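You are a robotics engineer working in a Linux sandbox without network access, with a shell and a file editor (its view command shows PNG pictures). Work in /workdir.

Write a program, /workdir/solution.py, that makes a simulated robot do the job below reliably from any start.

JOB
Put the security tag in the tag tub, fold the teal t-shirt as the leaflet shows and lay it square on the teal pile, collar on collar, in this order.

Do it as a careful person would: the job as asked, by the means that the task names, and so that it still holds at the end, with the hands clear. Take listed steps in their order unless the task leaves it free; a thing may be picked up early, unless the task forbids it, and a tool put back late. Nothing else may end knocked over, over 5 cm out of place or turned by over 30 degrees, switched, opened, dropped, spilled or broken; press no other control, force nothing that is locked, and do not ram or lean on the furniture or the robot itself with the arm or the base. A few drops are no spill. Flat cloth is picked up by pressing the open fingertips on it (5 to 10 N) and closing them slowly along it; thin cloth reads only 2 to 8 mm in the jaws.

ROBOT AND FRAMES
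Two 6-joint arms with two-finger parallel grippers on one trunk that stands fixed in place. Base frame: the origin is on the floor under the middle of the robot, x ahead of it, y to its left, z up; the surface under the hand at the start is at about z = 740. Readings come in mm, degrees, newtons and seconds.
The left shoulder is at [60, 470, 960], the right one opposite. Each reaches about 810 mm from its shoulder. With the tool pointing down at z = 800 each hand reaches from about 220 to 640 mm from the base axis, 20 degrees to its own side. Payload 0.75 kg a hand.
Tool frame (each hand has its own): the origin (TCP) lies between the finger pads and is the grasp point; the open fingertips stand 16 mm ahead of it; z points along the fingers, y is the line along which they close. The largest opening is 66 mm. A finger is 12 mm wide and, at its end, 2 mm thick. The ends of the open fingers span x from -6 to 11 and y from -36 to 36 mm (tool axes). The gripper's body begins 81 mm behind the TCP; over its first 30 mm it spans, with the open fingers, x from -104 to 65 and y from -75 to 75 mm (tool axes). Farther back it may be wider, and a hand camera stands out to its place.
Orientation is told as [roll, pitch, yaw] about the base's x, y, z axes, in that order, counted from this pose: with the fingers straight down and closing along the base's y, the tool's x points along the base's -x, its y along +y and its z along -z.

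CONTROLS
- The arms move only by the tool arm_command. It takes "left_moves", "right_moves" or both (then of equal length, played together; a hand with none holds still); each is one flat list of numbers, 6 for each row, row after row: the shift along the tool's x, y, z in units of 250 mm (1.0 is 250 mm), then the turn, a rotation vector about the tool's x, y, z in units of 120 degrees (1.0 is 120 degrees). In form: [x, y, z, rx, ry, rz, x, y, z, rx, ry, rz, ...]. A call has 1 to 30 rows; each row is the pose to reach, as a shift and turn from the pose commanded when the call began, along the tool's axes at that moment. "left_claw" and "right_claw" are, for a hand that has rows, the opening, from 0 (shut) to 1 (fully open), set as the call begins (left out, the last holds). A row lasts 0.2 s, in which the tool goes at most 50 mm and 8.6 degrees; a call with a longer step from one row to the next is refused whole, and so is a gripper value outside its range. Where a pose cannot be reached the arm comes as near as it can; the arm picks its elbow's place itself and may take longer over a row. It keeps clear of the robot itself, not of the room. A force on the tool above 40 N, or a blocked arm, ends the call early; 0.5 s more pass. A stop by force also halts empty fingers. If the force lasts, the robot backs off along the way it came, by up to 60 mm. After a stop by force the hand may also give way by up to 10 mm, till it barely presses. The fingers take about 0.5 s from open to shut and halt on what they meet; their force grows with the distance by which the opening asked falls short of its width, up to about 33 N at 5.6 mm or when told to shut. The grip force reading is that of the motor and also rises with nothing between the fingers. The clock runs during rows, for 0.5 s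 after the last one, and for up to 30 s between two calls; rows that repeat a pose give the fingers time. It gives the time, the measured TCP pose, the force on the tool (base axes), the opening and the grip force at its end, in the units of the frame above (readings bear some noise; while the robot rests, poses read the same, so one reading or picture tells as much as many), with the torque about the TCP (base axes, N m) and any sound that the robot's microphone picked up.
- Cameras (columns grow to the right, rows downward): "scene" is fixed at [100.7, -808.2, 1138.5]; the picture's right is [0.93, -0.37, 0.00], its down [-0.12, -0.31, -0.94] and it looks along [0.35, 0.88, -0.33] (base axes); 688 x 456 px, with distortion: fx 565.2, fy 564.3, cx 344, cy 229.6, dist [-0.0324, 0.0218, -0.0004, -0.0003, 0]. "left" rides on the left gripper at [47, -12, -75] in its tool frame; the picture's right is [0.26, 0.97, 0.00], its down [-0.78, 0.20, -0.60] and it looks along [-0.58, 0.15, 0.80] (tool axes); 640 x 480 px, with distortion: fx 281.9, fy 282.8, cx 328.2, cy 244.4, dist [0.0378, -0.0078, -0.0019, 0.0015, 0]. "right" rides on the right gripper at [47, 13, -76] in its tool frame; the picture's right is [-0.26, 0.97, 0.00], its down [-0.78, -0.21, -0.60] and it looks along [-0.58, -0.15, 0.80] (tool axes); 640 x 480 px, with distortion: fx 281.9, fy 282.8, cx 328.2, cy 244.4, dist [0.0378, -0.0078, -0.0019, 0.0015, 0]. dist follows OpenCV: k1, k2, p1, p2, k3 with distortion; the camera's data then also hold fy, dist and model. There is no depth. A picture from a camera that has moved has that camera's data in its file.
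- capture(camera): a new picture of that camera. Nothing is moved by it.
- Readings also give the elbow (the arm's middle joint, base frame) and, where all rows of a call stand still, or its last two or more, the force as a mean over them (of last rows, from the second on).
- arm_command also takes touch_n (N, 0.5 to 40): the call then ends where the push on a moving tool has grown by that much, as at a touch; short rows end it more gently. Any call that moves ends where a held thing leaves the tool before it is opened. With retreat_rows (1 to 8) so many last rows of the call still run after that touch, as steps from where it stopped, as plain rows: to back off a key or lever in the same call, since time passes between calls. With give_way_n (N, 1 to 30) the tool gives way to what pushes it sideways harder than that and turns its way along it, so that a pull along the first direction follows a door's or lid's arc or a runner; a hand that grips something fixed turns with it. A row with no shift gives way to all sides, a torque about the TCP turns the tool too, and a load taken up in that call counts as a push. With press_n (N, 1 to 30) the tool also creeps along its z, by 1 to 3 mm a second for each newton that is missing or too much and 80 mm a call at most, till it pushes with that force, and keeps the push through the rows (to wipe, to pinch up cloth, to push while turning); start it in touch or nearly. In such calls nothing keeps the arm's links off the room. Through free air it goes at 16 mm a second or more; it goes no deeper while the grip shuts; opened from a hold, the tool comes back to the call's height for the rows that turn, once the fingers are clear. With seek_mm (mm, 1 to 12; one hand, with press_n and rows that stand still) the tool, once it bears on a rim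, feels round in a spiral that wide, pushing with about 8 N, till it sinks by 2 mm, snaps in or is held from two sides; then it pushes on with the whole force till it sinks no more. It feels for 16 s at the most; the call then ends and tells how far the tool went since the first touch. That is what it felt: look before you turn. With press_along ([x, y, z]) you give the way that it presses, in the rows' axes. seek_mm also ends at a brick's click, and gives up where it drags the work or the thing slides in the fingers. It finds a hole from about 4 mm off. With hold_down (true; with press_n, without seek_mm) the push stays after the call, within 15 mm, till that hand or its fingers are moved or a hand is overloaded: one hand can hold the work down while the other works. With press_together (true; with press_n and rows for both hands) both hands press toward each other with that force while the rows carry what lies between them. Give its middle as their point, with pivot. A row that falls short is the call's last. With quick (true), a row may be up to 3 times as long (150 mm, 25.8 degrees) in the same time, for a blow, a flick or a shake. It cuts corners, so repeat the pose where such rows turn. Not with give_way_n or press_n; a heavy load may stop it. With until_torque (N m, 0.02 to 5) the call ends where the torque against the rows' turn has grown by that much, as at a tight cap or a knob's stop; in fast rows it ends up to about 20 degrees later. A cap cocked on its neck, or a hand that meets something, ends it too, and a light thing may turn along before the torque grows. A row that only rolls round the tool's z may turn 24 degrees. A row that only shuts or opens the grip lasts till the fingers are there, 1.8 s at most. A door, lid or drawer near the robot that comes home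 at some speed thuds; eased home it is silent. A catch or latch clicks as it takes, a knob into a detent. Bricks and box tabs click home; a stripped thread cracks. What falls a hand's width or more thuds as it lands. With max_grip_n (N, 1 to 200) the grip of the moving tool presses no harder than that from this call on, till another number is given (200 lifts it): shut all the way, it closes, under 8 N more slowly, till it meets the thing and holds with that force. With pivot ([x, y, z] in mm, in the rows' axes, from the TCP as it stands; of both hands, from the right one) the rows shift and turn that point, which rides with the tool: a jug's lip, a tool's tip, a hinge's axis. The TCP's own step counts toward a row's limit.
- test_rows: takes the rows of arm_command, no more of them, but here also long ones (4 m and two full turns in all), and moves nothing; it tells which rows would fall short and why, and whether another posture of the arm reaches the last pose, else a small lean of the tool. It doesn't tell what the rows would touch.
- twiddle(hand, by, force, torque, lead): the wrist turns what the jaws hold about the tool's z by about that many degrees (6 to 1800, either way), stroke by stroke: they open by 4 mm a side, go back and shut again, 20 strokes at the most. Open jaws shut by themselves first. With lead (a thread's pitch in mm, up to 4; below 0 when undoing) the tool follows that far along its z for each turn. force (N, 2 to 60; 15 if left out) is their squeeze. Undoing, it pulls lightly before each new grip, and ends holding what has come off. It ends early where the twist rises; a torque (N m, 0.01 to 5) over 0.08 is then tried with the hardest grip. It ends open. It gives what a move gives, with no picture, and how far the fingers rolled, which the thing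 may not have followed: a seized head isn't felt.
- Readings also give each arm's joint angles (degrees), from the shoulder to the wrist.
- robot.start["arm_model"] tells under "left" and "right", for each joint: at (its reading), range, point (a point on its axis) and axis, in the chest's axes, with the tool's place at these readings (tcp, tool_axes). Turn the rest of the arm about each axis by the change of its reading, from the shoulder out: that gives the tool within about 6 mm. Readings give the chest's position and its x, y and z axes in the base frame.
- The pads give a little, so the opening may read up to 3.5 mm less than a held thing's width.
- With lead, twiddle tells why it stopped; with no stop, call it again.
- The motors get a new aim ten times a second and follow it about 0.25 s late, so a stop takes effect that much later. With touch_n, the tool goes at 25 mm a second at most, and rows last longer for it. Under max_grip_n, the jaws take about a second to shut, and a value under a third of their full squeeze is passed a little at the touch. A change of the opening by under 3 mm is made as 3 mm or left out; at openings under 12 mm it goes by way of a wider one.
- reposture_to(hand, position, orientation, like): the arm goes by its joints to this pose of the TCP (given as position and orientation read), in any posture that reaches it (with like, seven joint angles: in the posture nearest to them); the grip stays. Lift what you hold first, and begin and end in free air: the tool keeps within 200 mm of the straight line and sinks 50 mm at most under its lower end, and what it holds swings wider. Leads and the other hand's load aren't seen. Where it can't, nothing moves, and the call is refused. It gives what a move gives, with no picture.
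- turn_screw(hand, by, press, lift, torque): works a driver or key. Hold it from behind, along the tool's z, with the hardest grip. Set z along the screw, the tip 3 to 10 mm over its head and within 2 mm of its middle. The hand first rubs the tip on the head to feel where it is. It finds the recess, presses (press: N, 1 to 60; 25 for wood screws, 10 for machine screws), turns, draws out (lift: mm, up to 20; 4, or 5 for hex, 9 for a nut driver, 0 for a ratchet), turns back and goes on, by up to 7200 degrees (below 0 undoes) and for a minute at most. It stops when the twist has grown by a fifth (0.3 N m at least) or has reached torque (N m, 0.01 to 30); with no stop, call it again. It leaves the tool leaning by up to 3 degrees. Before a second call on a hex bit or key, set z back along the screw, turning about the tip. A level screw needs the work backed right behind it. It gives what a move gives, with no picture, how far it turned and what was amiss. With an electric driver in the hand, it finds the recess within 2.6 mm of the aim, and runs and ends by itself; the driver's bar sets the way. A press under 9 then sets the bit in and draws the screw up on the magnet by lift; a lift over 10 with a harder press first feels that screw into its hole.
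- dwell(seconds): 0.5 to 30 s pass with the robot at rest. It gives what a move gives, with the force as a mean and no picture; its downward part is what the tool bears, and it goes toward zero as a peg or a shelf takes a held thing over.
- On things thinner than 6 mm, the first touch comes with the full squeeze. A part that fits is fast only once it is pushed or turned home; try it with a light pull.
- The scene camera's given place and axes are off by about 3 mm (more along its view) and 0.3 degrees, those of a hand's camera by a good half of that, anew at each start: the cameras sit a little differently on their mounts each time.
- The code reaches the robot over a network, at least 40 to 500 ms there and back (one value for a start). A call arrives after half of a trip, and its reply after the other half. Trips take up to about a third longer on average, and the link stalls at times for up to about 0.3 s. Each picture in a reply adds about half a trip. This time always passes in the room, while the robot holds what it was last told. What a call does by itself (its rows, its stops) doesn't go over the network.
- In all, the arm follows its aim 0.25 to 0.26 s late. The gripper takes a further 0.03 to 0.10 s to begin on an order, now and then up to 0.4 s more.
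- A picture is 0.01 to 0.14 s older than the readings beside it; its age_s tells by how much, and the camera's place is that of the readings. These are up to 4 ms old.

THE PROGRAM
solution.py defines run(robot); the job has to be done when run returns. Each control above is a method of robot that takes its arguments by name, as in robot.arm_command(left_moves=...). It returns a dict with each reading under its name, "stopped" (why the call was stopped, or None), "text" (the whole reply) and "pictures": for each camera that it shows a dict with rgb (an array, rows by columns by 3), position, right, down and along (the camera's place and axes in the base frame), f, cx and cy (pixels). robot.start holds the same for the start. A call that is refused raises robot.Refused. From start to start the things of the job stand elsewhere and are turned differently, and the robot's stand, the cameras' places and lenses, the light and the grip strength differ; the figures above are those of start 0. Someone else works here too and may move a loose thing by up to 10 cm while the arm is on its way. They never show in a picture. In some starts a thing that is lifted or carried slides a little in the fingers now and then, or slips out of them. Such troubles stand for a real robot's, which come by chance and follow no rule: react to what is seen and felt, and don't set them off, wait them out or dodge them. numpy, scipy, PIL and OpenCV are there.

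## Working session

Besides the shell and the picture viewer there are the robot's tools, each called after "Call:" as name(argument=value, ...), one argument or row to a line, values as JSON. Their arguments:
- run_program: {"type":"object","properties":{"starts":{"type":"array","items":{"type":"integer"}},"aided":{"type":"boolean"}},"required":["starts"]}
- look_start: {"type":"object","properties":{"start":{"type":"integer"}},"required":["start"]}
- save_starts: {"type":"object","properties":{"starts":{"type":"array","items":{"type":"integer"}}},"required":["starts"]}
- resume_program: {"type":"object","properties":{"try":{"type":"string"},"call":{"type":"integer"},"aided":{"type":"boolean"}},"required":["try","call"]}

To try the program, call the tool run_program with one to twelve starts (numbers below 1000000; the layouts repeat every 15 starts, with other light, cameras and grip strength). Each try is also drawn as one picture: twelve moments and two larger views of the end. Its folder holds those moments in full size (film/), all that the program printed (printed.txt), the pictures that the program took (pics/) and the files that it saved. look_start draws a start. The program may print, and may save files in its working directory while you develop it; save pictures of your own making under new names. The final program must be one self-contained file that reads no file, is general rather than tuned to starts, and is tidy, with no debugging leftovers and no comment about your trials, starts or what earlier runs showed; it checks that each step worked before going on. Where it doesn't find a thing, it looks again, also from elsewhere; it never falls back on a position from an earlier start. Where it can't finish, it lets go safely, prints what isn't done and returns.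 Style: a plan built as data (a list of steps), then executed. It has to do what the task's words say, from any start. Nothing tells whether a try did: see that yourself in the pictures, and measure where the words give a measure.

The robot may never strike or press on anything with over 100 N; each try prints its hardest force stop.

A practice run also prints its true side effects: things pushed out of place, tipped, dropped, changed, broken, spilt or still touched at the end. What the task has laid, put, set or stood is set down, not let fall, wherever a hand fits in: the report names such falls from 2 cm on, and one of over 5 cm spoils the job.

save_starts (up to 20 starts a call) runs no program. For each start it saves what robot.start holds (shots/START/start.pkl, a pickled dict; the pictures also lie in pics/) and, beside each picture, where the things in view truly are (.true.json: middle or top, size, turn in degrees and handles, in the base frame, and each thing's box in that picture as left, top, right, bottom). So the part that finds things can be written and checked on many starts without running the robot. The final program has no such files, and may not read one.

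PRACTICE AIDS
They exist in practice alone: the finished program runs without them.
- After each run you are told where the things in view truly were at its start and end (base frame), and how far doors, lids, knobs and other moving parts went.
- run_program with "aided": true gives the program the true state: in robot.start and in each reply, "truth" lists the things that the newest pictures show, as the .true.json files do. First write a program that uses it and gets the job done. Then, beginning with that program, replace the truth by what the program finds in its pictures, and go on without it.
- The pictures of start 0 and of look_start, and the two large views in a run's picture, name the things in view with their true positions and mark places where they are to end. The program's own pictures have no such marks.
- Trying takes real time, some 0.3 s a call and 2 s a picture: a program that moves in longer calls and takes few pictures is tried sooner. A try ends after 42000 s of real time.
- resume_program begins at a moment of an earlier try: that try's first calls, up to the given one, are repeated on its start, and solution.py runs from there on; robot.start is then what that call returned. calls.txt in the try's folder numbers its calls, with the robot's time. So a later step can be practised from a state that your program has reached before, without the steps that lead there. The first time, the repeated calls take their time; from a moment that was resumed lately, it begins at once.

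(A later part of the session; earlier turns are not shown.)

```bash
cd /workdir/dev; cat p6.py p7.py p8.py
```

```text
# ---------------------------------------------------------------- folding

IN_FRONT = np.array([385.0, -45.0, -47.0])  # where both hands reach a shoulder and a corner of the hem
SPREAD = np.array([350.0, -12.0, -92.0])  # where the shirt comes to lie face down
STRIP_WIDTH = K('width', 172.0)  # less than the pile's: the shoulders widen again when the shirt is lifted


def find_rumpled(cell, views, turns):
    cell.shirt = find(views, "teal", RUMPLED, 744, turns, cell.off_pile(), solid=False)
    require(cell.shirt, "the shirt is not to be seen")
    fit([cell.shirt], views, limits=(30, 20, 12, 8, 5))
    note('   shirt', cell.shirt.pose, cell.shirt.support)  #DEV


def draw_in(cell):
    views = cell.look_from(LOOKOUTS[0])
    if cell.retries:
        views += cell.look_from(LOOKOUTS[1])
    find_rumpled(cell, views, range(-180, 180, 5))
    drag(cell, {"right": (-50, -100), "left": (-10, 125)}, cell.shirt.pose, IN_FRONT, TABLE + 5, 0)


def see_shirt_in_front(cell):
    cell.views = cell.look_from({"left": way((290, 300), 1000, 0), "right": way((440, -70), 1000, 45)})
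    tag('ov drag')  #DEV
    find_rumpled(cell, cell.views, range(-90, 0, 5))
    pose = cell.shirt.pose
    require(distance(pose, IN_FRONT) < 45 and abs(pose[2] - IN_FRONT[2]) < 20, "the shirt has not come along")


def spread(cell):
    """Hangs the shirt from one side, lays it out face down toward the robot and folds the held side in."""
    hands, opening = cell.hands, 36 + 4 * cell.retries
    top, hem = (Shape("teal", part, cell.shirt.pose, False) for part in (RUMPLED_TOP, RUMPLED_HEM))
    fit([top], cell.views, limits=(12, 8, 5))
    fit([hem], cell.views, limits=(15, 12, 8, 5))
    seam = np.array([77.5, 128.0])
    corner = placed(HEM_CORNER + 4 * heading(-34), hem.pose)
    grips = {"right": straddle(cell.arms["right"], placed(seam, top.pose), top.pose[2] + 195, opening, 60),
             "left": straddle(cell.arms["left"], corner, min(hem.pose[2] - 100, -140), opening, 125, 5)}
    pinch(cell, grips, opening, 22)
    shoulder, corner = seam + (opening - 7) * heading(195), np.array([opening - 343.0, 150.0])
    y, (apart, lower) = -14 - shoulder[0], shoulder - corner
    hang, turn = TABLE + 248 + shoulder[1], grips["left"][3] + 88

    def stop(x, z):
        return {"right": way((x, y), z, 20), "left": way((x, y + apart), z - lower, -88)}

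    hands.go({"right": way((480, -40), 870, 45), "left": way((390, 270), 890, 0.6 * turn - 88)},
             {"right": way((480, -55), 1000, 25), "left": way((460, 285), 1040, 0.2 * turn - 88)},
             stop(500, hang + 25), step=35)
    hands.go(stop(626, hang + 18), step=14, eased=True)
    hands.settle(SIDES)
    hands.stay(SIDES, 5)
    hands.go(stop(622, hang + 8), stop(594, hang - 15), stop(550, hang - 86), stop(485, hang - 116), stop(388, 890),
             stop(292, 782), step=25, eased=True)
    lying = Shape("teal", OPEN_SIDE[2:], SPREAD, False)
    fit([lying], cell.look("left", "right", "scene"), limits=(45, 30, 20, 12, 8, 5))
    tag('laid')  #DEV
    narrower = 190 - STRIP_WIDTH
    more = narrower + np.clip(1.3 * (placed((-290, 0), lying.pose)[0] - 365), -30, 25) * (lying.support > 30)
    note('   lying', lying.pose, lying.support, more)  #DEV
    hands.follow({"right": [way((x + narrower, y), z, 20) for x, z in ((270, 768), (267, 759), (267, 759))],
                  "left": [way((x + share * more, y + apart - 1), z, -88)
                           for x, share, z in ((281, 0.5, 800), (287, 0.8, 778), (303, 1, 759))]}, step=15)
    stroke_out(cell, {"left": (10, TABLE + 14), "right": (-70, TABLE + 16)}, 44)


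def see_half_folded(cell):
    cell.views = cell.look_from({"left": way((270, 270), 1090, 0), "right": way((270, -55), 1090, 0)})
    peek(cell, 'ov half', 'scene')  #DEV
    found = find(cell.views, "teal", HALF_FOLDED, 744, range(-115, -65, 4), cell.off_pile(), solid=False, least=0.88)
    require(found, "the shirt does not lie spread out")
    cell.shirt = Shape("teal", OPEN_SIDE, found.pose, False)
    fit([cell.shirt], cell.views, limits=(30, 20, 12, 8, 5))


def fold_far_side(cell):
    """Folds the far side in by its hem and the tip of its sleeve."""
    hands, pose, opening = cell.hands, cell.shirt.pose, 40 + 4 * cell.retries
    points = within(silhouette(cell.views, TABLE + 5, cell.pile), pose)
    near = np.array([extent(points, 1, -1, *lane) for lane in ((-315, -265), (20, 70))])
    far = np.clip(STRIP_WIDTH + np.array([-5, 0]) - near, 72, 102)
    tip, corner = farthest(points, 85) + 8 * heading(-59), farthest(points, 135)
    edge = np.array([corner[0] + 20, extent(points, 1, 1, corner[0] + 10, corner[0] + 40)])
    note('   half', pose, cell.shirt.support, 'near', near, 'tip', tip, 'corner', corner)  #DEV
    grips = {"right": straddle(cell.arms["right"], placed(tip, pose), pose[2] + 235, opening, 55),
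             "left": straddle(cell.arms["left"], placed(edge, pose), pose[2] - 90, opening, -90)}
    pinch(cell, grips, opening, 15)
    pose = pose + np.r_[20 * heading(pose[2] + 85), 0]  # closing fingers draw the whole shirt toward them
    routes = {}
    for side, start, inward, turn in (("right", tip, 235, K('turn', 50)), ("left", edge, -90, 0)):
        u, v = start + (opening - 7) * heading(inward)
        crease, slope = np.interp(u, [-290, 45], far), (far[1] - far[0]) / 335
        mirrored = (u + 2 * (v - crease) * slope, 2 * crease - v + 10)
        routes[side] = gable(grips[side], way(placed(mirrored, pose), TABLE + 22, grips[side][3] + turn))
    hands.follow(routes, step=20)
    stroke_out(cell, {"left": (pose[2] - 90, TABLE + 16), "right": (pose[2] - 55, TABLE + 19)}, 42)


def see_strip(cell):
    views = cell.look_from({"left": way((280, 270), 1090, 0), "right": way((280, -55), 1090, 0)})
    peek(cell, 'ov strip', 'scene')  #DEV
    outline = silhouette(views, TABLE + 8, cell.pile)
    cell.folded = strip = Folded(*oblong(outline, cell.shirt.pose[2]), outline)
    note('   strip', *strip[:3])  #DEV
    require(380 < strip.length < 460 and np.ptp(within(outline, strip.pose)[:, 1]) < 260,
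            "the sides of the shirt are not folded in")


def halve(cell):
    """Lifts the strip by its shoulders and turns the chest over onto the hem, so that it lies face up."""
    hands, (pose, length, widths, outline), opening = cell.hands, cell.folded, K('shoulder', 46) + 4 * cell.retries
    points = within(outline, pose)
    edges = {side: sign * extent(points, 1, sign, length / 2 - 80, length / 2 - 30)
             for side, sign in (("left", -1), ("right", 1))}
    grips = {}
    for side, yaw, lean in (("left", -90, -7), ("right", 90, -15)):
        v = edges[side] - np.copysign(K('vin', 18), edges[side])
        top = extent(points, 0, 1, v - 6, v + 6)
        grips[side] = way(placed((top + 7 - opening / 2, v), pose), TABLE + 5, pose[2] + yaw, (lean, 0))
    hands.go({"left": way((grips["left"][0], 90), 950, -180), "right": way((grips["right"][0], -170), 950, 0)})
    held = {side: within(point, pose) for side, point in pinch(cell, grips, opening, 15).items()}
    middle = (held["left"] + held["right"]) / 2
    note('   held', held, edges)  #DEV

    def stop(ahead, height, slope, aside=0.0):
        """The hands above the strip's line, with the cloth between them at a slope."""
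        waypoints = {}
        for side, grip in grips.items():
            u, v = held[side] - middle
            place = middle + [ahead + u * heading(slope)[0], aside + v + np.copysign(K('apart', 2), v)]
            point = np.r_[placed(place, pose), TABLE + height + u * heading(slope)[1], grip[3:]]
            waypoints[side] = cell.arms[side].within_reach(point, -90 if side == "left" else 90)
        return waypoints

    hands.go(stop(45, 90, 25), stop(75, 240, 65), stop(80, 300, 75), stop(68, 200, 95), step=22, eased=True)
    points = within(silhouette(cell.look("right"), TABLE + 6, cell.pile), pose)
    peek(cell, 'chest up', 'scene')  #DEV
    hem = -extent(points, 0, -1, edges["right"] - 55, edges["right"] - 15)
    aside = extent(points, 1, 1, hem + 15, hem + 75) - extent(within(outline, pose), 1, 1, -195, -135)
    aside = np.clip(aside, -25, 25) + K('aside', 0)
    end = np.clip(hem - middle[0], -150, -70) + opening - K('beyond', 62)
    note('   hem', hem, hem - middle[0], 'aside', aside, 'end', end)  #DEV
    hands.go(stop(end + 165, 185, 100, 0.6 * aside), stop(end + 70, 95, 150, aside), step=18, eased=True)
    hands.settle(SIDES)
    hands.go(stop(end + 22, 50, 168, aside), stop(end, 28, 180, aside), step=16)
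    peek(cell, 'chest down', 'scene')  #DEV
    stroke_out(cell, {"left": (pose[2] + 180, TABLE + K('lz', 25)), "right": (pose[2] + 180, TABLE + K('rz', 32))},
               opening + 5, 22)
    hands.go({"left": hands.aim("left") + [10, 170, 90, 0, 0, 0], "right": way((440, -120), 940, 0, (-14, 0))})
    cell.folded = cell.folded._replace(pose=pose + [0, 0, 180])


def measure_packet(cell, views):
    """The folded shirt on the table, from its fold to the tips of its collar."""
    outline = silhouette(views, TABLE + 12, cell.pile)
    pose, _, widths = oblong(outline, cell.folded.pose[2])
    points = within(outline, pose)
    front = np.mean([extent(points, 0, 1, *lane) for lane in ((-72, -44), (44, 72))])
    back = extent(points, 0, -1, -60, 60)
    pose[:2] = placed(((front - back) / 2, 0), pose)
    cell.folded = Folded(pose, front + back, widths, outline)
    note('   packet', *cell.folded[:3], area(views, "orange", placed(rounded_box(140, 100, 8, [(765, 0)]), pose)))  #DEV
    require(180 < front + back < 280 and 140 < widths.mean() < 240, "the folded shirt has not the right size")


def see_packet(cell):
    cell.views = cell.look_from({"left": way((280, 130), 1090, 0), "right": way((280, -200), 1090, 0)})
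    peek(cell, 'ov packet', 'scene')  #DEV
    measure_packet(cell, cell.views)


# ---------------------------------------------------------------- the pile
# The folded shirt keeps its shape only when both hands carry it, and the left one does not reach the pile.
# So the pile is slid toward the middle of the table to take the shirt, and then back to its place.

ASIDE = np.array([432.0, 168.0, 27.0])  # where the folded shirt waits beside the pile
CREEP = 0.4  # the share of the fingers' way along its side that a pushed pile follows


def arc(start, goal, share):
    """A pose on the arc that leads from one pose to another."""
    turn = goal[2] - start[2]
    chord = about_z((share - 1) * turn / 2)[:2, :2] @ (goal - start)[:2]
    return np.r_[start[:2] + chord * share * np.sinc(share * turn / 360) / np.sinc(turn / 360), start[2] + share * turn]


def course(start, goal):
    """The way from one pose to another: along the pile's length, and across it."""
    return within(goal, [start[0], start[1], (start[2] + goal[2]) / 2])


def find_pile(cell, views):
    mask = footprint([cell.pile.pose, cell.pile.pose if cell.home is None else cell.home], 260)
    if not cell.laid:
        mask *= 1 - footprint(cell.folded.outline, 12)
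    pile = find(views, "teal", PILE_WITH_SHIRT if cell.laid else PILE, 790, range(-48, 61, 6), mask)
    require(pile, "the pile is not to be seen")
    fit([pile], views, limits=(30, 20, 12, 8, 5))
    note('   pile', pile.pose, pile.support, piles())  #DEV
    cell.pile = pile


def see_pile(cell):
    y = cell.pile.pose[1]
    cell.views = cell.look_from({"left": way((380, 230), 1050, -45), "right": way((290, y + 30), 1100, 0)})
    cell.views += cell.look_from({"right": way((400, y - 130), 1100, 50)}) + cell.look("scene")
    find_pile(cell, cell.views)


def draw_aside(cell):
    see_pile(cell)
    drag(cell, {"left": (45, 0)}, cell.folded.pose, ASIDE, TABLE + 10, 90)
    cell.folded = cell.folded._replace(pose=ASIDE)


def see_packet_aside(cell):
    views = cell.look_from({"left": way((300, 170), 1090, 0), "right": way((330, -130), 1090, 20)})
    measure_packet(cell, views)
    require(distance(cell.folded.pose, ASIDE) < 50, "the folded shirt has not come along")
    find_pile(cell, views + cell.views[1:])


def meeting_place(cell):
    """A pose for the pile that both hands reach well, and that it gets to clear of the other things."""
    cells = np.dstack([MAP, np.full(MAP.shape[:2], TABLE)])
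    free = sum(view.sample("table", cells) for view in cell.overview + cell.views)
    free = (free + footprint(cell.pile.points(), 30, solid=True) > 0).astype(np.uint8)
    free = cv2.morphologyEx(free, cv2.MORPH_CLOSE, np.ones((5, 5))) * (footprint(cell.tub.points(), solid=True) == 0)
    room = cv2.distanceTransform(free.astype(np.uint8), cv2.DIST_L2, 5) * CELL
    ends = np.vstack([np.linspace((x, -94), (x, 94), 9) for x in (-115, 115)])
    start = cell.pile.pose

    def worth(goal):
        swept = np.array([placed(ends, arc(start, goal, share)) for share in np.linspace(0.1, 1, 19)])
        gap = pick(room, (swept - MAP_CORNER) / CELL).min()
        stretch = distance(placed((122, 60), goal), cell.arms["left"].shoulder)
        worth.last = gap, stretch, course(start, goal)  #DEV
        return (min(gap, 35) - 0.3 * max(stretch - 630, 0) - 0.02 * course(start, goal)[0] ** 2
                - 0.2 * abs(goal[2] - 22) - 0.5 * max(420 - goal[0], 0))

    goal = max((np.array([x, -95.0, turn]) for x in range(400, 520, 5) for turn in range(3, 43, 3)), key=worth)
    note('   meet', start, goal, worth(goal), worth.last)  #DEV
    return goal


def push_pile(cell, side, goal, lean):
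    """Pushes the pile along an arc with the backs of two open fingers, as far as the hand reaches."""
    hands, arm, start = cell.hands, cell.arms[side], cell.pile.pose
    along, across = course(start, goal)
    slide = np.clip(along / CREEP - along, -60, 60)
    behind = -np.sign(across)
    # A pile turns about a point that is the nearer, the farther off its middle it is pushed.
    lever = np.clip(7000 * np.radians(goal[2] - start[2]) / across, -35, 35) - 12

    def pusher(share, gap=0.0, up=0.0):
        pose = arc(start, goal, share)
        toward = pose[2] - 90 * behind
        spot = placed((lever + slide * (share - 0.5), behind * (97 + gap)), pose)
        point = way(spot, TABLE + 8 - 4 * share + up, toward)
        if side == "left":
            point = arm.within_reach(arm.leaning(point, toward, lean), toward)
        else:
            point = arm.within_reach(point + np.r_[0, 0, 0, 0, lean * heading(toward)], pose[2])
        return {side: raised(point, 36 * abs(np.sin(np.radians(point[4:] @ heading(pose[2])))))}

    def reached(share):
        return distance(placed((lever, behind * 97), arc(start, goal, share)), arm.shoulder) < 700

    end = max(filter(reached, np.linspace(0, 1, 41)), default=0.0)
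    require(end > 0, f"the {side} hand does not reach the pile")
    hands.go(pusher(0, 30, 170), opening=OPENING)
    hands.go(pusher(0, 30, 25))
    hands.settle([side])
    cell.pile.values = np.array(arc(start, goal, end))
    hands.go(pusher(0, 18), *map(pusher, np.linspace(0, end, 9)), step=16)
    peek(cell, 'pushed', 'scene'); note(piles(), cell.pile.pose, lever, slide)  #DEV
    hands.go(pusher(end, 25, 8), pusher(end, 40, 170))


def fetch_pile(cell):
    if cell.home is None:
        cell.home = cell.pile.pose.copy()
    push_pile(cell, "right", meeting_place(cell), 20)


def see_both(cell):
    views = cell.look_from({"left": way((300, 130), 1090, 0), "right": way((330, -130), 1090, 20)})
    find_pile(cell, views + cell.look("scene"))
    tag('ov met')  #DEV
    measure_packet(cell, views)
    require(cell.pile.pose[1] > -135, "the pile has not come along")


def lay_on_pile(cell):
    """Hangs the folded shirt from its fold and lays it down on the pile, collar first."""
    hands, (start, length, widths, _) = cell.hands, cell.folded
    opening, tilt = K('fold', 52) + 6 * cell.retries, 15
    goal = np.r_[placed((0, K('gy', 5)), cell.pile.pose), cell.pile.pose[2] + K('gt', 1.5)]
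    half, hang = widths[0] / 2 - K('inset', 30), length - 0.66 * opening + 8
    fold, top = -length / 2, PILE_TOP + hang + 35
    end = fold + 0.66 * opening - 4 + K('gx', 0)

    def stop(pose, ahead, z):
        inward = K('lean0', (16, 21)) if pose is start else K('lean1', (24, 15))
        return {side: cell.arms[side].within_reach(way(
            placed((ahead, sign * half), pose), z, pose[2] - 90,
            tilt * heading(pose[2]) + lean * heading(pose[2] - 90 * sign)))
            for side, sign, lean in zip(SIDES, (1, -1), inward)}

    grips = stop(start, fold - 4 + opening / 2, TABLE + 5 + opening / 2 * np.sin(np.radians(tilt)))
    hands.go(above(grips, 150))
    pinch(cell, grips, opening, 20)
    hands.go(stop(start, fold + 50, 810), stop(start, -fold - 85, TABLE + length - 50), stop(start, -fold - 80, top),
             step=22, eased=True)
    hands.go(stop(goal, 122, top), step=20, eased=True)
    hands.settle(SIDES)
    hands.stay(SIDES, 4)
    peek(cell, 'over pile', 'scene')  #DEV
    cell.laid = True
    hands.go(stop(goal, 122, PILE_TOP + hang + 12), stop(goal, 92, PILE_TOP + hang - 15),
             stop(goal, end + 50, PILE_TOP + 80), stop(goal, end, PILE_TOP + 24), step=16, eased=True)
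    hands.stay(SIDES, opening=40)
    hands.go(stop(goal, end - 30, PILE_TOP + 24), stop(goal, end - 55, PILE_TOP + 28),
             stop(goal, end - 55, PILE_TOP + 120), step=18)


def see_shirt_on_pile(cell):
    pose = cell.pile.pose
    views = cell.look_from({"left": way((330, 190), 1090, -20), "right": way(placed((-85, 35), pose), 1100, pose[2], (-6, 0))})
    peek(cell, 'ov laid', 'scene')  #DEV
    points = within(silhouette(views[1:], PILE_TOP + 13), pose)
    overhang = np.r_[points.max(axis=0), -points.min(axis=0)] - np.tile([PILE_LENGTH, PILE_WIDTH], 2) / 2
    note('   overhang', overhang, area(views, "orange", placed(rounded_box(140, 100, 8, [(828, 0)]), pose)))  #DEV
    require(overhang.max() < 25, f"the shirt juts out {overhang.max():.0f} mm over the pile")


def return_pile(cell):
    """The left hand pushes as far as it reaches; the right one then has room to go on."""
    if cell.home is None:
        return
    if cell.pile.pose[1] > -150:
        cell.hands.go({"right": way((400, -400), 1050, 0)})
        push_pile(cell, "left", cell.home, 35)
        cell.hands.go({"left": way((350, 250), 1000, -40)})
        see_pile(cell)
    if abs(course(cell.pile.pose, cell.home)[1]) > 15:
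        push_pile(cell, "right", cell.home - np.r_[8 * heading(cell.home[2] + 90), 0], 24)


def see_pile_home(cell):
    if cell.home is not None:
        see_pile(cell)
        cell.look_from({'right': way(placed((-85, 35), cell.pile.pose), 1100, cell.pile.pose[2], (-6, 0))}); peek(cell, 'ov end', 'scene')  #DEV
        require(distance(cell.pile.pose, cell.home) < 35 and abs(cell.pile.pose[2] - cell.home[2]) < 20,
                "the pile is not back in its place")


# ---------------------------------------------------------------- the plan

# check looks whether act has worked; again looks whether it can be tried once more.
Step = namedtuple("Step", "name act check again tries", defaults=(None, 3))

PLAN = [
    Step("find the shirt, the pile and the tub", survey, see_things, tries=2),
    Step("put the security tag in the tub", move_tag, see_tag_in_tub, tries=7),
    Step("draw the shirt in front of the robot", draw_in, see_shirt_in_front),
    Step("spread it face down and fold its near side in", spread, see_half_folded, see_shirt_in_front),
    Step("fold its far side and sleeve in", fold_far_side, see_strip, see_half_folded),
    Step("fold hem and collar together, face up", halve, see_packet, see_strip),
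    Step("draw the folded shirt aside", draw_aside, see_packet_aside, see_packet),
    Step("slide the pile within reach of both hands", fetch_pile, see_both, see_pile),
    Step("lay the shirt on the pile", lay_on_pile, see_shirt_on_pile, see_both),
]
# This is done also when the plan breaks off.
TIDY_UP = [
    Step("slide the pile back to its place", return_pile, see_pile_home, see_pile),
]


def let_go(cell):
    """Lowers what the hands hold, opens them and lifts them clear."""
    hands = cell.hands
    for arm in cell.arms.values():
        arm.aim = arm.waypoint(hands.reading)
    low = {side: hands.aim(side) for side in SIDES if 0.8 < hands.width(side) and hands.reading[side + "_finger_force"] > 8}
    for point in low.values():
        over_things = any(distance(point, thing.pose) < 190 for thing in (cell.pile, cell.tub))
        point[2] = min(point[2], PILE_TOP + 30 if over_things else TABLE + 25)
    if low:
        hands.go(low, step=20)
        hands.stay(low, opening=34)
    hands.go({side: raised(hands.aim(side), max(0, 930 - hands.aim(side)[2])) for side in SIDES}, step=25)


def works(cell, name, action):
    """Runs an action; if it runs into trouble, says so and lets go."""
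    try:
        if action:
            action(cell)
        return True
    except (Trouble, cell.robot.Refused) as trouble:
        print(f"{name}: {trouble}")
        note('TROUBLE', name, trouble)  #DEV
        if action is not let_go:
            works(cell, "let go", let_go)
        return False


def perform(cell, step):
    for cell.retries in range(step.tries):
        note('STEP', step.name, cell.retries)  #DEV
        if cell.retries and not works(cell, step.name, step.again):
            break
        works(cell, step.name, step.act)
        if works(cell, step.name, step.check):
            return True
    return False


def run(robot):
    cell = Cell(robot)
    robot.hands = cell.hands  #DEV
    undone = list(PLAN)
    while undone and perform(cell, undone[0]):
        undone.pop(0)
    undone += [step for step in TIDY_UP if not perform(cell, step)]
    works(cell, "let go", let_go)
    print("Not done: " + "; ".join(step.name for step in undone) + "." if undone else "Done.")
```

```bash
cd /workdir/dev; cat spy.py; cat fake.py; cat t23.py
```

```text
import pickle, time
np.set_printoptions(precision=1, suppress=True, linewidth=200)
LOG = []
def note(*a):
    with open('notes.txt', 'a') as f: print(*a, file=f)
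class Spy:
    def __init__(s, robot):
        s.r = robot; s.start = robot.start; s.Refused = robot.Refused; s.hands = None; s.n = 0; s.t0 = time.time()
        LOG.append({**robot.start, 'call': 'start'})
    def __getattr__(s, name):
        def f(**kw):
            rep = getattr(s.r, name)(**kw); s.n += 1
            d = {**rep, 'call': name, 'n': s.n, 'args': {k: v for k, v in kw.items() if 'moves' not in k}}; LOG.append(d)
            if name == 'arm_command':
                for h in SIDES:
                    if h + '_moves' in kw and s.hands:
                        a = s.hands.arms[h]; m = a.miss(rep); d[h + '_dbg'] = dict(angles=a.angles.copy(), play=a.play.copy(), trim=a.trim.copy(), aim=a.aim.copy(), offsets=a.offsets.copy())
                        note(f"{s.n:3d} t={rep['time']:.1f} w={time.time()-s.t0:.0f} {h[0]} n={len(kw[h+'_moves'])//6} at={a.waypoint(rep)} miss={m[:3]} F={np.array(rep[h+'_ft_force'])} g={rep[h+'_grip_width']} gf={rep[h+'_finger_force']} {str(rep['stopped'])[:90] if rep['stopped'] else ''}")
            else: note(f"{s.n:3d} {name} {kw if name!='test_rows' else ''}")
            for t in rep.get('truth', []):
                if t['name'] == 'teal t-shirt' and name == 'capture' and kw['camera'] == 'scene': note('    SHIRT', t.get('own_corners'), 'neck', t.get('neck'), 'top', t.get('top_z'), 'open', t.get('lies_open'))
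            return rep
        return f
    def save(s):
        for d in LOG:
            for p in d.get('pictures', {}).values():
                if not isinstance(p['rgb'], bytes): p['rgb'] = cv2.imencode('.png', p['rgb'])[1].tobytes()
        pickle.dump(LOG, open('log.pkl', 'wb'))

def tag(name):
    LOG[-1].setdefault('tags', []).append(name); note('####', name)
def peek(cell, name, *cams):
    for c in cams: cell.robot.capture(camera=c)
    tag(name)
def piles():
    F = {}
    for d in LOG:
        for t in d.get('truth', []):
            if 'folded' in t['name']: F[round((t['centre'][2] - 750) / 21)] = (*t['centre'][:2], t['yaw'] + 90)
    return np.array([F[k] for k in sorted(F)]).astype(int).tolist()
CENTRES={0:(501,142),1:(430,76),2:(499,60),3:(442,114),4:(464,99),5:(414,80),6:(478,105),7:(489,132),8:(462,107),9:(431,35),10:(434,-29),11:(433,118),12:(431,1),13:(419,25),14:(443,178)}
def layout(robot):
    t=[t for t in robot.start.get('truth', []) if t['name']=='teal t-shirt']
    return min(CENTRES,key=lambda k:np.hypot(*np.subtract(CENTRES[k],t[0]['centre'][:2]))) if t else None
VARS = {}
plain_run = run
def run(robot):
    global STRIP_WIDTH
    robot = Spy(robot); k = layout(robot); KNOBS.update(VARS.get(k, {})); note('VAR', k, KNOBS); STRIP_WIDTH = K('width', STRIP_WIDTH)
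    try: plain_run(robot)
    finally: robot.save()
"""kinematic stand-in for dry runs"""
import sys,pickle,numpy as np,importlib.util,os,time
sys.path.insert(0,'/workdir/dev'); import off; S=off.S
from scipy.spatial.transform import Rotation as Rot
class Fake:
    class Refused(Exception): pass
    def __init__(s,st):
        s.n=st; s.start=pickle.load(open(f'/workdir/shots/{st}/start.pkl','rb')); s.start['truth']=off.truth(st); s.pics=s.start['pictures']
        s.st={k:v for k,v in s.start.items() if k not in('pictures',)}; s.st.update(stopped=None,text=''); s.arms={h:S.Arm(h,s.start) for h in S.SIDES}; s.bad=set()
    def say(s,*a):
        key=a[:2]+(len(S.LOG),)
        if key not in s.bad: s.bad.add(key); print('  call',len(S.LOG),*a)
    def arm_command(s,**kw):
        starts={h:a.command for h,a in s.arms.items()}
        for h,a in s.arms.items():
            if h+'_moves' not in kw: continue
            rows=np.array(kw[h+'_moves']).reshape(-1,6); p0,R0=a.command; lp,lR=p0,R0
            for r in rows:
                p=p0+R0@r[:3]*250; R=R0@S.rotation(r[3:]*120)
                d,t=np.linalg.norm(p-lp),np.linalg.norm(S.rotation_vector(R@lR.T))
                if d>50 or t>8.6: s.say('STEP',h,d,t,p)
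                q=a.joints(p,R)
                if q[1]>81 or q[4]>125 or q[4]<12 or abs(q[3])>95 or q[2]<16 or abs(q[5])>172: s.say('JOINT',h,q.round(),p.round())
                for c in [[x,y,z] for x in(-35,35) for y in(-75,75) for z in(-81,-111)]+[[x,y,z] for x in(-110,65) for y in(-26,26) for z in(-75,-150)]:
                    w=p+R@c
                    if w[2]<745 or (w[0]<185 and w[2]<840): s.say('BODY',h,w.round(),p.round())
                lp,lR=p,R
            a.command=(p,R); p,R=a.pose(a.joints(p,R)-S.JOINT_FRICTION*s.H().arms[h].play)
            s.st[h+'_position']=list(p); s.st[h+'_orientation']=list(Rot.from_matrix(R@S.DOWN).as_euler('xyz',degrees=True))
            if h+'_claw' in kw: s.st[h+'_grip_width']=max(3.5 if s.st['time']>45 else 20,kw[h+'_claw']*66)
        s.gap(kw,starts)
        s.st['time']+=len(rows)*.2+.8
        return dict(s.st)
    def gap(s,kw,starts):
        box=lambda x,y,z: np.array([[a,b,c] for a in np.linspace(*x,5) for b in np.linspace(*y,5) for c in np.linspace(*z,4)])
        B=np.vstack([box((-35,35),(-75,75),(-81,-111)),box((-112,-35),(-26,26),(-90,-160)),box((35,65),(-25,25),(-70,-115)),box((-30,30),(-30,30),(-111,-230))])
        n=max(len(kw.get(h+'_moves',[]))//6 for h in S.SIDES); best=999
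        for i in range(n):
            W=[]
            for h in S.SIDES:
                r=np.array(kw[h+'_moves']).reshape(-1,6)[i] if h+'_moves' in kw else np.zeros(6); p0,R0=starts[h]; W.append(p0+R0@r[:3]*250+B@(R0@S.rotation(r[3:]*120)).T)
            D=np.linalg.norm(W[0][:,None]-W[1],axis=2)
            if D.min()<best: best=D.min(); k=np.unravel_index(D.argmin(),D.shape)
        if best<15 and len(S.LOG)>8: s.say('GAP',round(best),[('rail','blob','knob','wrist')[j//100] for j in k],W[0][k[0]].round())
        if n==30: s.say('LONG','')
    def H(s): return S.LOG[0]['spy'].hands
    def capture(s,camera): return dict(text="",pictures={})
if __name__=='__main__':
    import inspect
    init=S.Spy.__init__
    def i2(s,r): init(s,r); S.LOG[0]['spy']=s
    S.Spy.__init__=i2; S.Spy.save=lambda s:None
    os.makedirs('/tmp/fk',exist_ok=True); os.chdir('/tmp/fk'); run=int(sys.argv[1])
    for st in map(int,sys.argv[2:]):
        L=off.load(run,st); seen={}
        def look(cell,*cams):
            if 'V' not in seen: seen['V']=off.views(L,cell.arms,cell.mounts)[2]
            V=seen['V']; names=[f.function for f in inspect.stack()]; T=lambda n,i=0:[v for v in off.tagged(L,V,n)[i] if v.cam in cams] if off.tagged(L,V,n) else []
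            order=lambda vs:sorted(vs,key=lambda v:cams.index(v.cam))
            if 'survey' in names: seen['k']=seen.get('k',1)+2; return V[seen['k']:seen['k']+2]
            if 'take_tag' in names: return [v for v in V[7:] if v.cam==cams[0]][:1]
            if 'see_tag_in_tub' in names: return T('chest up')
            if 'look_at_tub' in names or 'draw_in' in names or 'locate_tag' in names: return [v for v in V[3:5] if v.cam in cams]
            if 'see_pile' in names: return T('ov end') if cell.laid else [v for v in V[:7] if v.cam in cams] if 0 else T('ov packet')
            for f,n in (('see_shirt_in_front','ov drag'),('spread','laid'),('see_half_folded','ov half'),('see_strip','ov strip'),('halve','chest up'),('see_packet','ov packet'),('see_packet_aside','ov met'),('see_both','ov met'),('see_shirt_on_pile','ov laid')):
                if f in names: return order(T(n))
            return []
        S.Cell.look=look
        if run==14: S.PLAN[6]=S.PLAN[6]._replace(check=None)
        open('notes.txt','w'); S.LOG.clear(); t=time.time(); S.run(Fake(st)); n=open('notes.txt').read().splitlines(); print(st,'cpu',round(time.time()-t,1),[l for l in n if ' t=' in l][-1][:14])
        if os.environ.get('V'): print(*[l for l in n if l.startswith('   ') and l[3:4].isalpha() and any(k in l for k in os.environ['V'].split(','))],sep='\n')
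from off import *
def sc(vs,c,P,z,turns,mask=1.,solid=True):
    p,s=S.search(S.evidence(vs,c,z)*mask,P,turns,solid); return f'{s:.2f}'+(str(p[:2]) if c=='white' else '')
for st in (0,1,2,3,4,5,6,7,8,9,10,13):
    L,arms,V=calibrated(14,st); T=lambda n:[v for v in tagged(L,V,n)[0] if v.cam!='scene']
    pile=S.find(V[:7],'teal',S.PILE,780,range(-45,46,6),(S.MAP[...,1]<-250)*1.,least=0); m=1-S.footprint(pile.points(),40,solid=True)
    print(st,'survey',sc(V[:7],'teal',S.RUMPLED,744,range(-180,180,5),1,False),sc(V[:7],'teal',S.PILE,780,range(-45,46,6),(S.MAP[...,1]<-250)*1.),sc(V[:7],'yellow',S.TUB,760,range(-90,90,10)),
      'tag',sc(V[:7],'white',S.TAG,750,range(-90,90,15)),sc(V[7:8],'white',S.TAG,750,range(-90,90,15)),'none',sc(T('ov half')+T('ov drag')+T('ov packet'),'white',S.TAG,750,range(-90,90,15),(S.MAP[...,1]>-240)*1.),
      'drag',sc(T('ov drag'),'teal',S.RUMPLED,744,range(-90,0,5),m,False),'half',*[sc(T(n),'teal',S.HALF_FOLDED,744,range(-115,-65,4),m,False) for n in('ov half','ov drag','ov strip')],
      'met',sc(T('ov met'),'teal',S.PILE,790,range(-48,61,6),(S.MAP[...,1]<30)*1.))
```

```bash
cd /workdir/dev; cat off.py; ls ../runs | tr '\n' ' ' | fold -w 200 | tail -8
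```

```text
import sys,pickle,glob,numpy as np,cv2,time,json
sys.path.insert(0,'/workdir'); import solution as S
S.own=S.within; S.note=S.note if 'fake' in sys.argv[0] else (lambda *a:None)
np.set_printoptions(precision=1,suppress=True,linewidth=200)
def load(run,st):
    L=pickle.load(open(f'/workdir/runs/{run:03d}_start{st}/log.pkl','rb'))
    for d in L:
        for p in d.get('pictures',{}).values():
            if isinstance(p['rgb'],bytes): p['rgb']=cv2.imdecode(np.frombuffer(p['rgb'],np.uint8),1)
    return L
def views(L,arms=None,mounts=None):
    arms=arms or {h:S.Arm(h,L[0]) for h in S.SIDES}; mounts=mounts or {c:np.zeros(6) for c in ('left','right','scene')}; V=[]
    for d in L:
        if 'left_position' in d: last=d
        for c,p in d.get('pictures',{}).items():
            v=S.View(p,mounts[c],arms.get(c),last); v.cam=c; v.rgb=p['rgb']; v.n=d.get('n',0); v.pic=p; V.append(v)
    return arms,mounts,V
def truth(st): return json.load(open(f'/workdir/shots/{st%15}/pics/000_scene.true.json'))['things']
def rigid(A,B):
    a,b=A-A.mean(0),B-B.mean(0); th=np.arctan2((a[:,0]*b[:,1]-a[:,1]*b[:,0]).sum(),(a*b).sum())
    R=np.array([[np.cos(th),-np.sin(th)],[np.sin(th),np.cos(th)]]); return np.r_[B.mean(0)-R@A.mean(0),np.degrees(th)]
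def shirt_pose(T):
    t=[t for t in T if 'own_corners' in t][0]
    return rigid(np.array([[26,26],[10,-251],[9,251],[96,1.]]),np.array(t['own_corners'][1:]+[t['neck']])[:,:2])
def draw(v,shapes,cols=('teal',),limit=8):
    im=v.rgb[:,:,::-1].copy(); pos,ax=v.frame()
    def px(P): return cv2.projectPoints(np.asarray(P,float).reshape(-1,3),np.zeros(3),np.zeros(3),v.matrix,v.distortion)[0][:,0]
    for c in cols:
        r,_=v.edges(c)
        if len(r):
            for q in px(np.c_[r,np.ones(len(r))]): cv2.circle(im,tuple(int(x) for x in q),1,(255,0,0),-1)
    for s in shapes:
        seen=(s.points()-pos)@ax; ok=(seen[:,2]>15)&(np.abs(seen[:,:2]).max(1)<1.6*seen[:,2])
        if ok.sum()<3: continue
        q=px(seen[ok]).astype(np.int32)
        cv2.polylines(im,[cv2.convexHull(q) if s.solid else q],True,(0,0,255),1)
    return im if v.cam=='scene' else im[::-1,::-1]
def sheet(ims,cols=4,W=400,f='/workdir/dev/z.png'):
    ims=[cv2.resize(np.ascontiguousarray(i),(W,W*3//4),interpolation=cv2.INTER_AREA) for i in ims]
    while len(ims)%cols: ims.append(ims[0]*0)
    cv2.imwrite(f,np.vstack([np.hstack(ims[i:i+cols]) for i in range(0,len(ims),cols)]))
def calibrated(run,st):
    L=load(run,st); arms,mounts,V=views(L)
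    for d in L[::-1]:
        for h in S.SIDES:
            if h+'_dbg' in d and not arms[h].offsets.any(): arms[h].offsets[:]=d[h+'_dbg']['offsets']
    return L,arms,V
def ortho(v,z=745,x0=150,x1=700,y0=-280,y1=380,s=.75):
    X,Y=np.meshgrid(np.arange(x1,x0,-1/s),np.arange(y1,y0,-1/s),indexing='ij')
    v.masks['rgb']=v.rgb[:,:,::-1].copy(); return v.sample('rgb',np.dstack([X,Y,np.full_like(X,z)])).astype(np.uint8)
def mosaic(vs,z=745,**k):
    ims=np.array([ortho(v,z,**k) for v in vs]); out=ims[0].copy()
    for im in ims[1:]:
        dark=(out.max(2)<75)&(im.max(2)>out.max(2)); out[dark]=im[dark]
    return out
def grid(ims,cols,f='/workdir/dev/z.png'):
    ims=list(ims)
    while len(ims)%cols: ims.append(ims[0]*0)
    cv2.imwrite(f,np.vstack([np.hstack(ims[i:i+cols]) for i in range(0,len(ims),cols)]))
def label(im,t): im=np.ascontiguousarray(im); cv2.putText(im,str(t),(4,16),0,0.55,(0,0,255),2); return im
def tagged(L,V,name):
    """views taken in the captures that end at a tag"""
    out=[]
    for i,d in enumerate(L):
        if name in d.get('tags',[]):
            ns=[]
            while L[i]['call']=='capture': ns.append(L[i]['n']); i-=1
            out.append([v for v in V if v.n in ns])
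    return out
def crop(v,c,r,W=400,Hh=300):
    pos,ax=v.frame(); c=(np.array(c,float)-pos)@ax; u=(c[:2]/c[2]*v.matrix[0,0]+v.matrix[:2,2]); q=int(r*v.matrix[0,0]/c[2])
    im=cv2.resize(cv2.getRectSubPix(v.rgb[:,:,::-1].copy(),(2*q,int(2*q*Hh/W)),tuple(u)),(W,Hh),interpolation=cv2.INTER_CUBIC)
    return im if v.cam=='scene' else np.ascontiguousarray(im[::-1,::-1])
def top(L,V,name,i=0,**k):
    t=tagged(L,V,name); k={**dict(x0=170,x1=720,y0=-320,y1=400,s=.55),**k}
    if len(t)<=i and i>=0 or not t: return np.zeros((len(np.arange(k['x1'],k['x0'],-1/k['s'])),len(np.arange(k['y1'],k['y0'],-1/k['s'])),3),np.uint8)
    return mosaic([v for v in t[i] if v.cam!='scene'],k.pop('z',745),**k)
002_start0 003_start0 004_start0 004_start11 004_start4 004_start9 005_start0 005_start1 005_start10 005_start12 005_start13 005_start14 005_start2 005_start3 005_start5 005_start6 005_start7 005_star
t8 006_start0 006_start1 006_start10 006_start12 006_start13 006_start14 006_start2 006_start3 006_start5 006_start6 006_start7 006_start8 007_start0 007_start1 007_start10 007_start11 007_start12 007
_start13 007_start2 007_start3 007_start5 007_start6 007_start8 007_start9 008_start0 008_start1 008_start12 008_start13 008_start2 008_start3 008_start4 008_start5 008_start6 008_start7 008_start8 00
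8_start9 009_start0 009_start1 009_start12 009_start13 009_start2 009_start3 009_start4 009_start5 009_start6 009_start7 009_start8 009_start9 010_start0 010_start1 010_start12 010_start13 010_start2 
010_start3 010_start4 010_start5 010_start6 010_start7 010_start8 010_start9 011_start0 011_start1 011_start12 011_start13 011_start2 011_start3 011_start4 011_start5 011_start6 011_start7 011_start8 
011_start9 012_start0 012_start1 012_start12 012_start13 012_start2 012_start3 012_start4 012_start5 012_start6 012_start7 012_start8 012_start9 013_start3 014_start0 014_start1 014_start10 014_start1
3 014_start2 014_start3 014_start4 014_start5 014_start6 014_start7 014_start8 014_start9 
```

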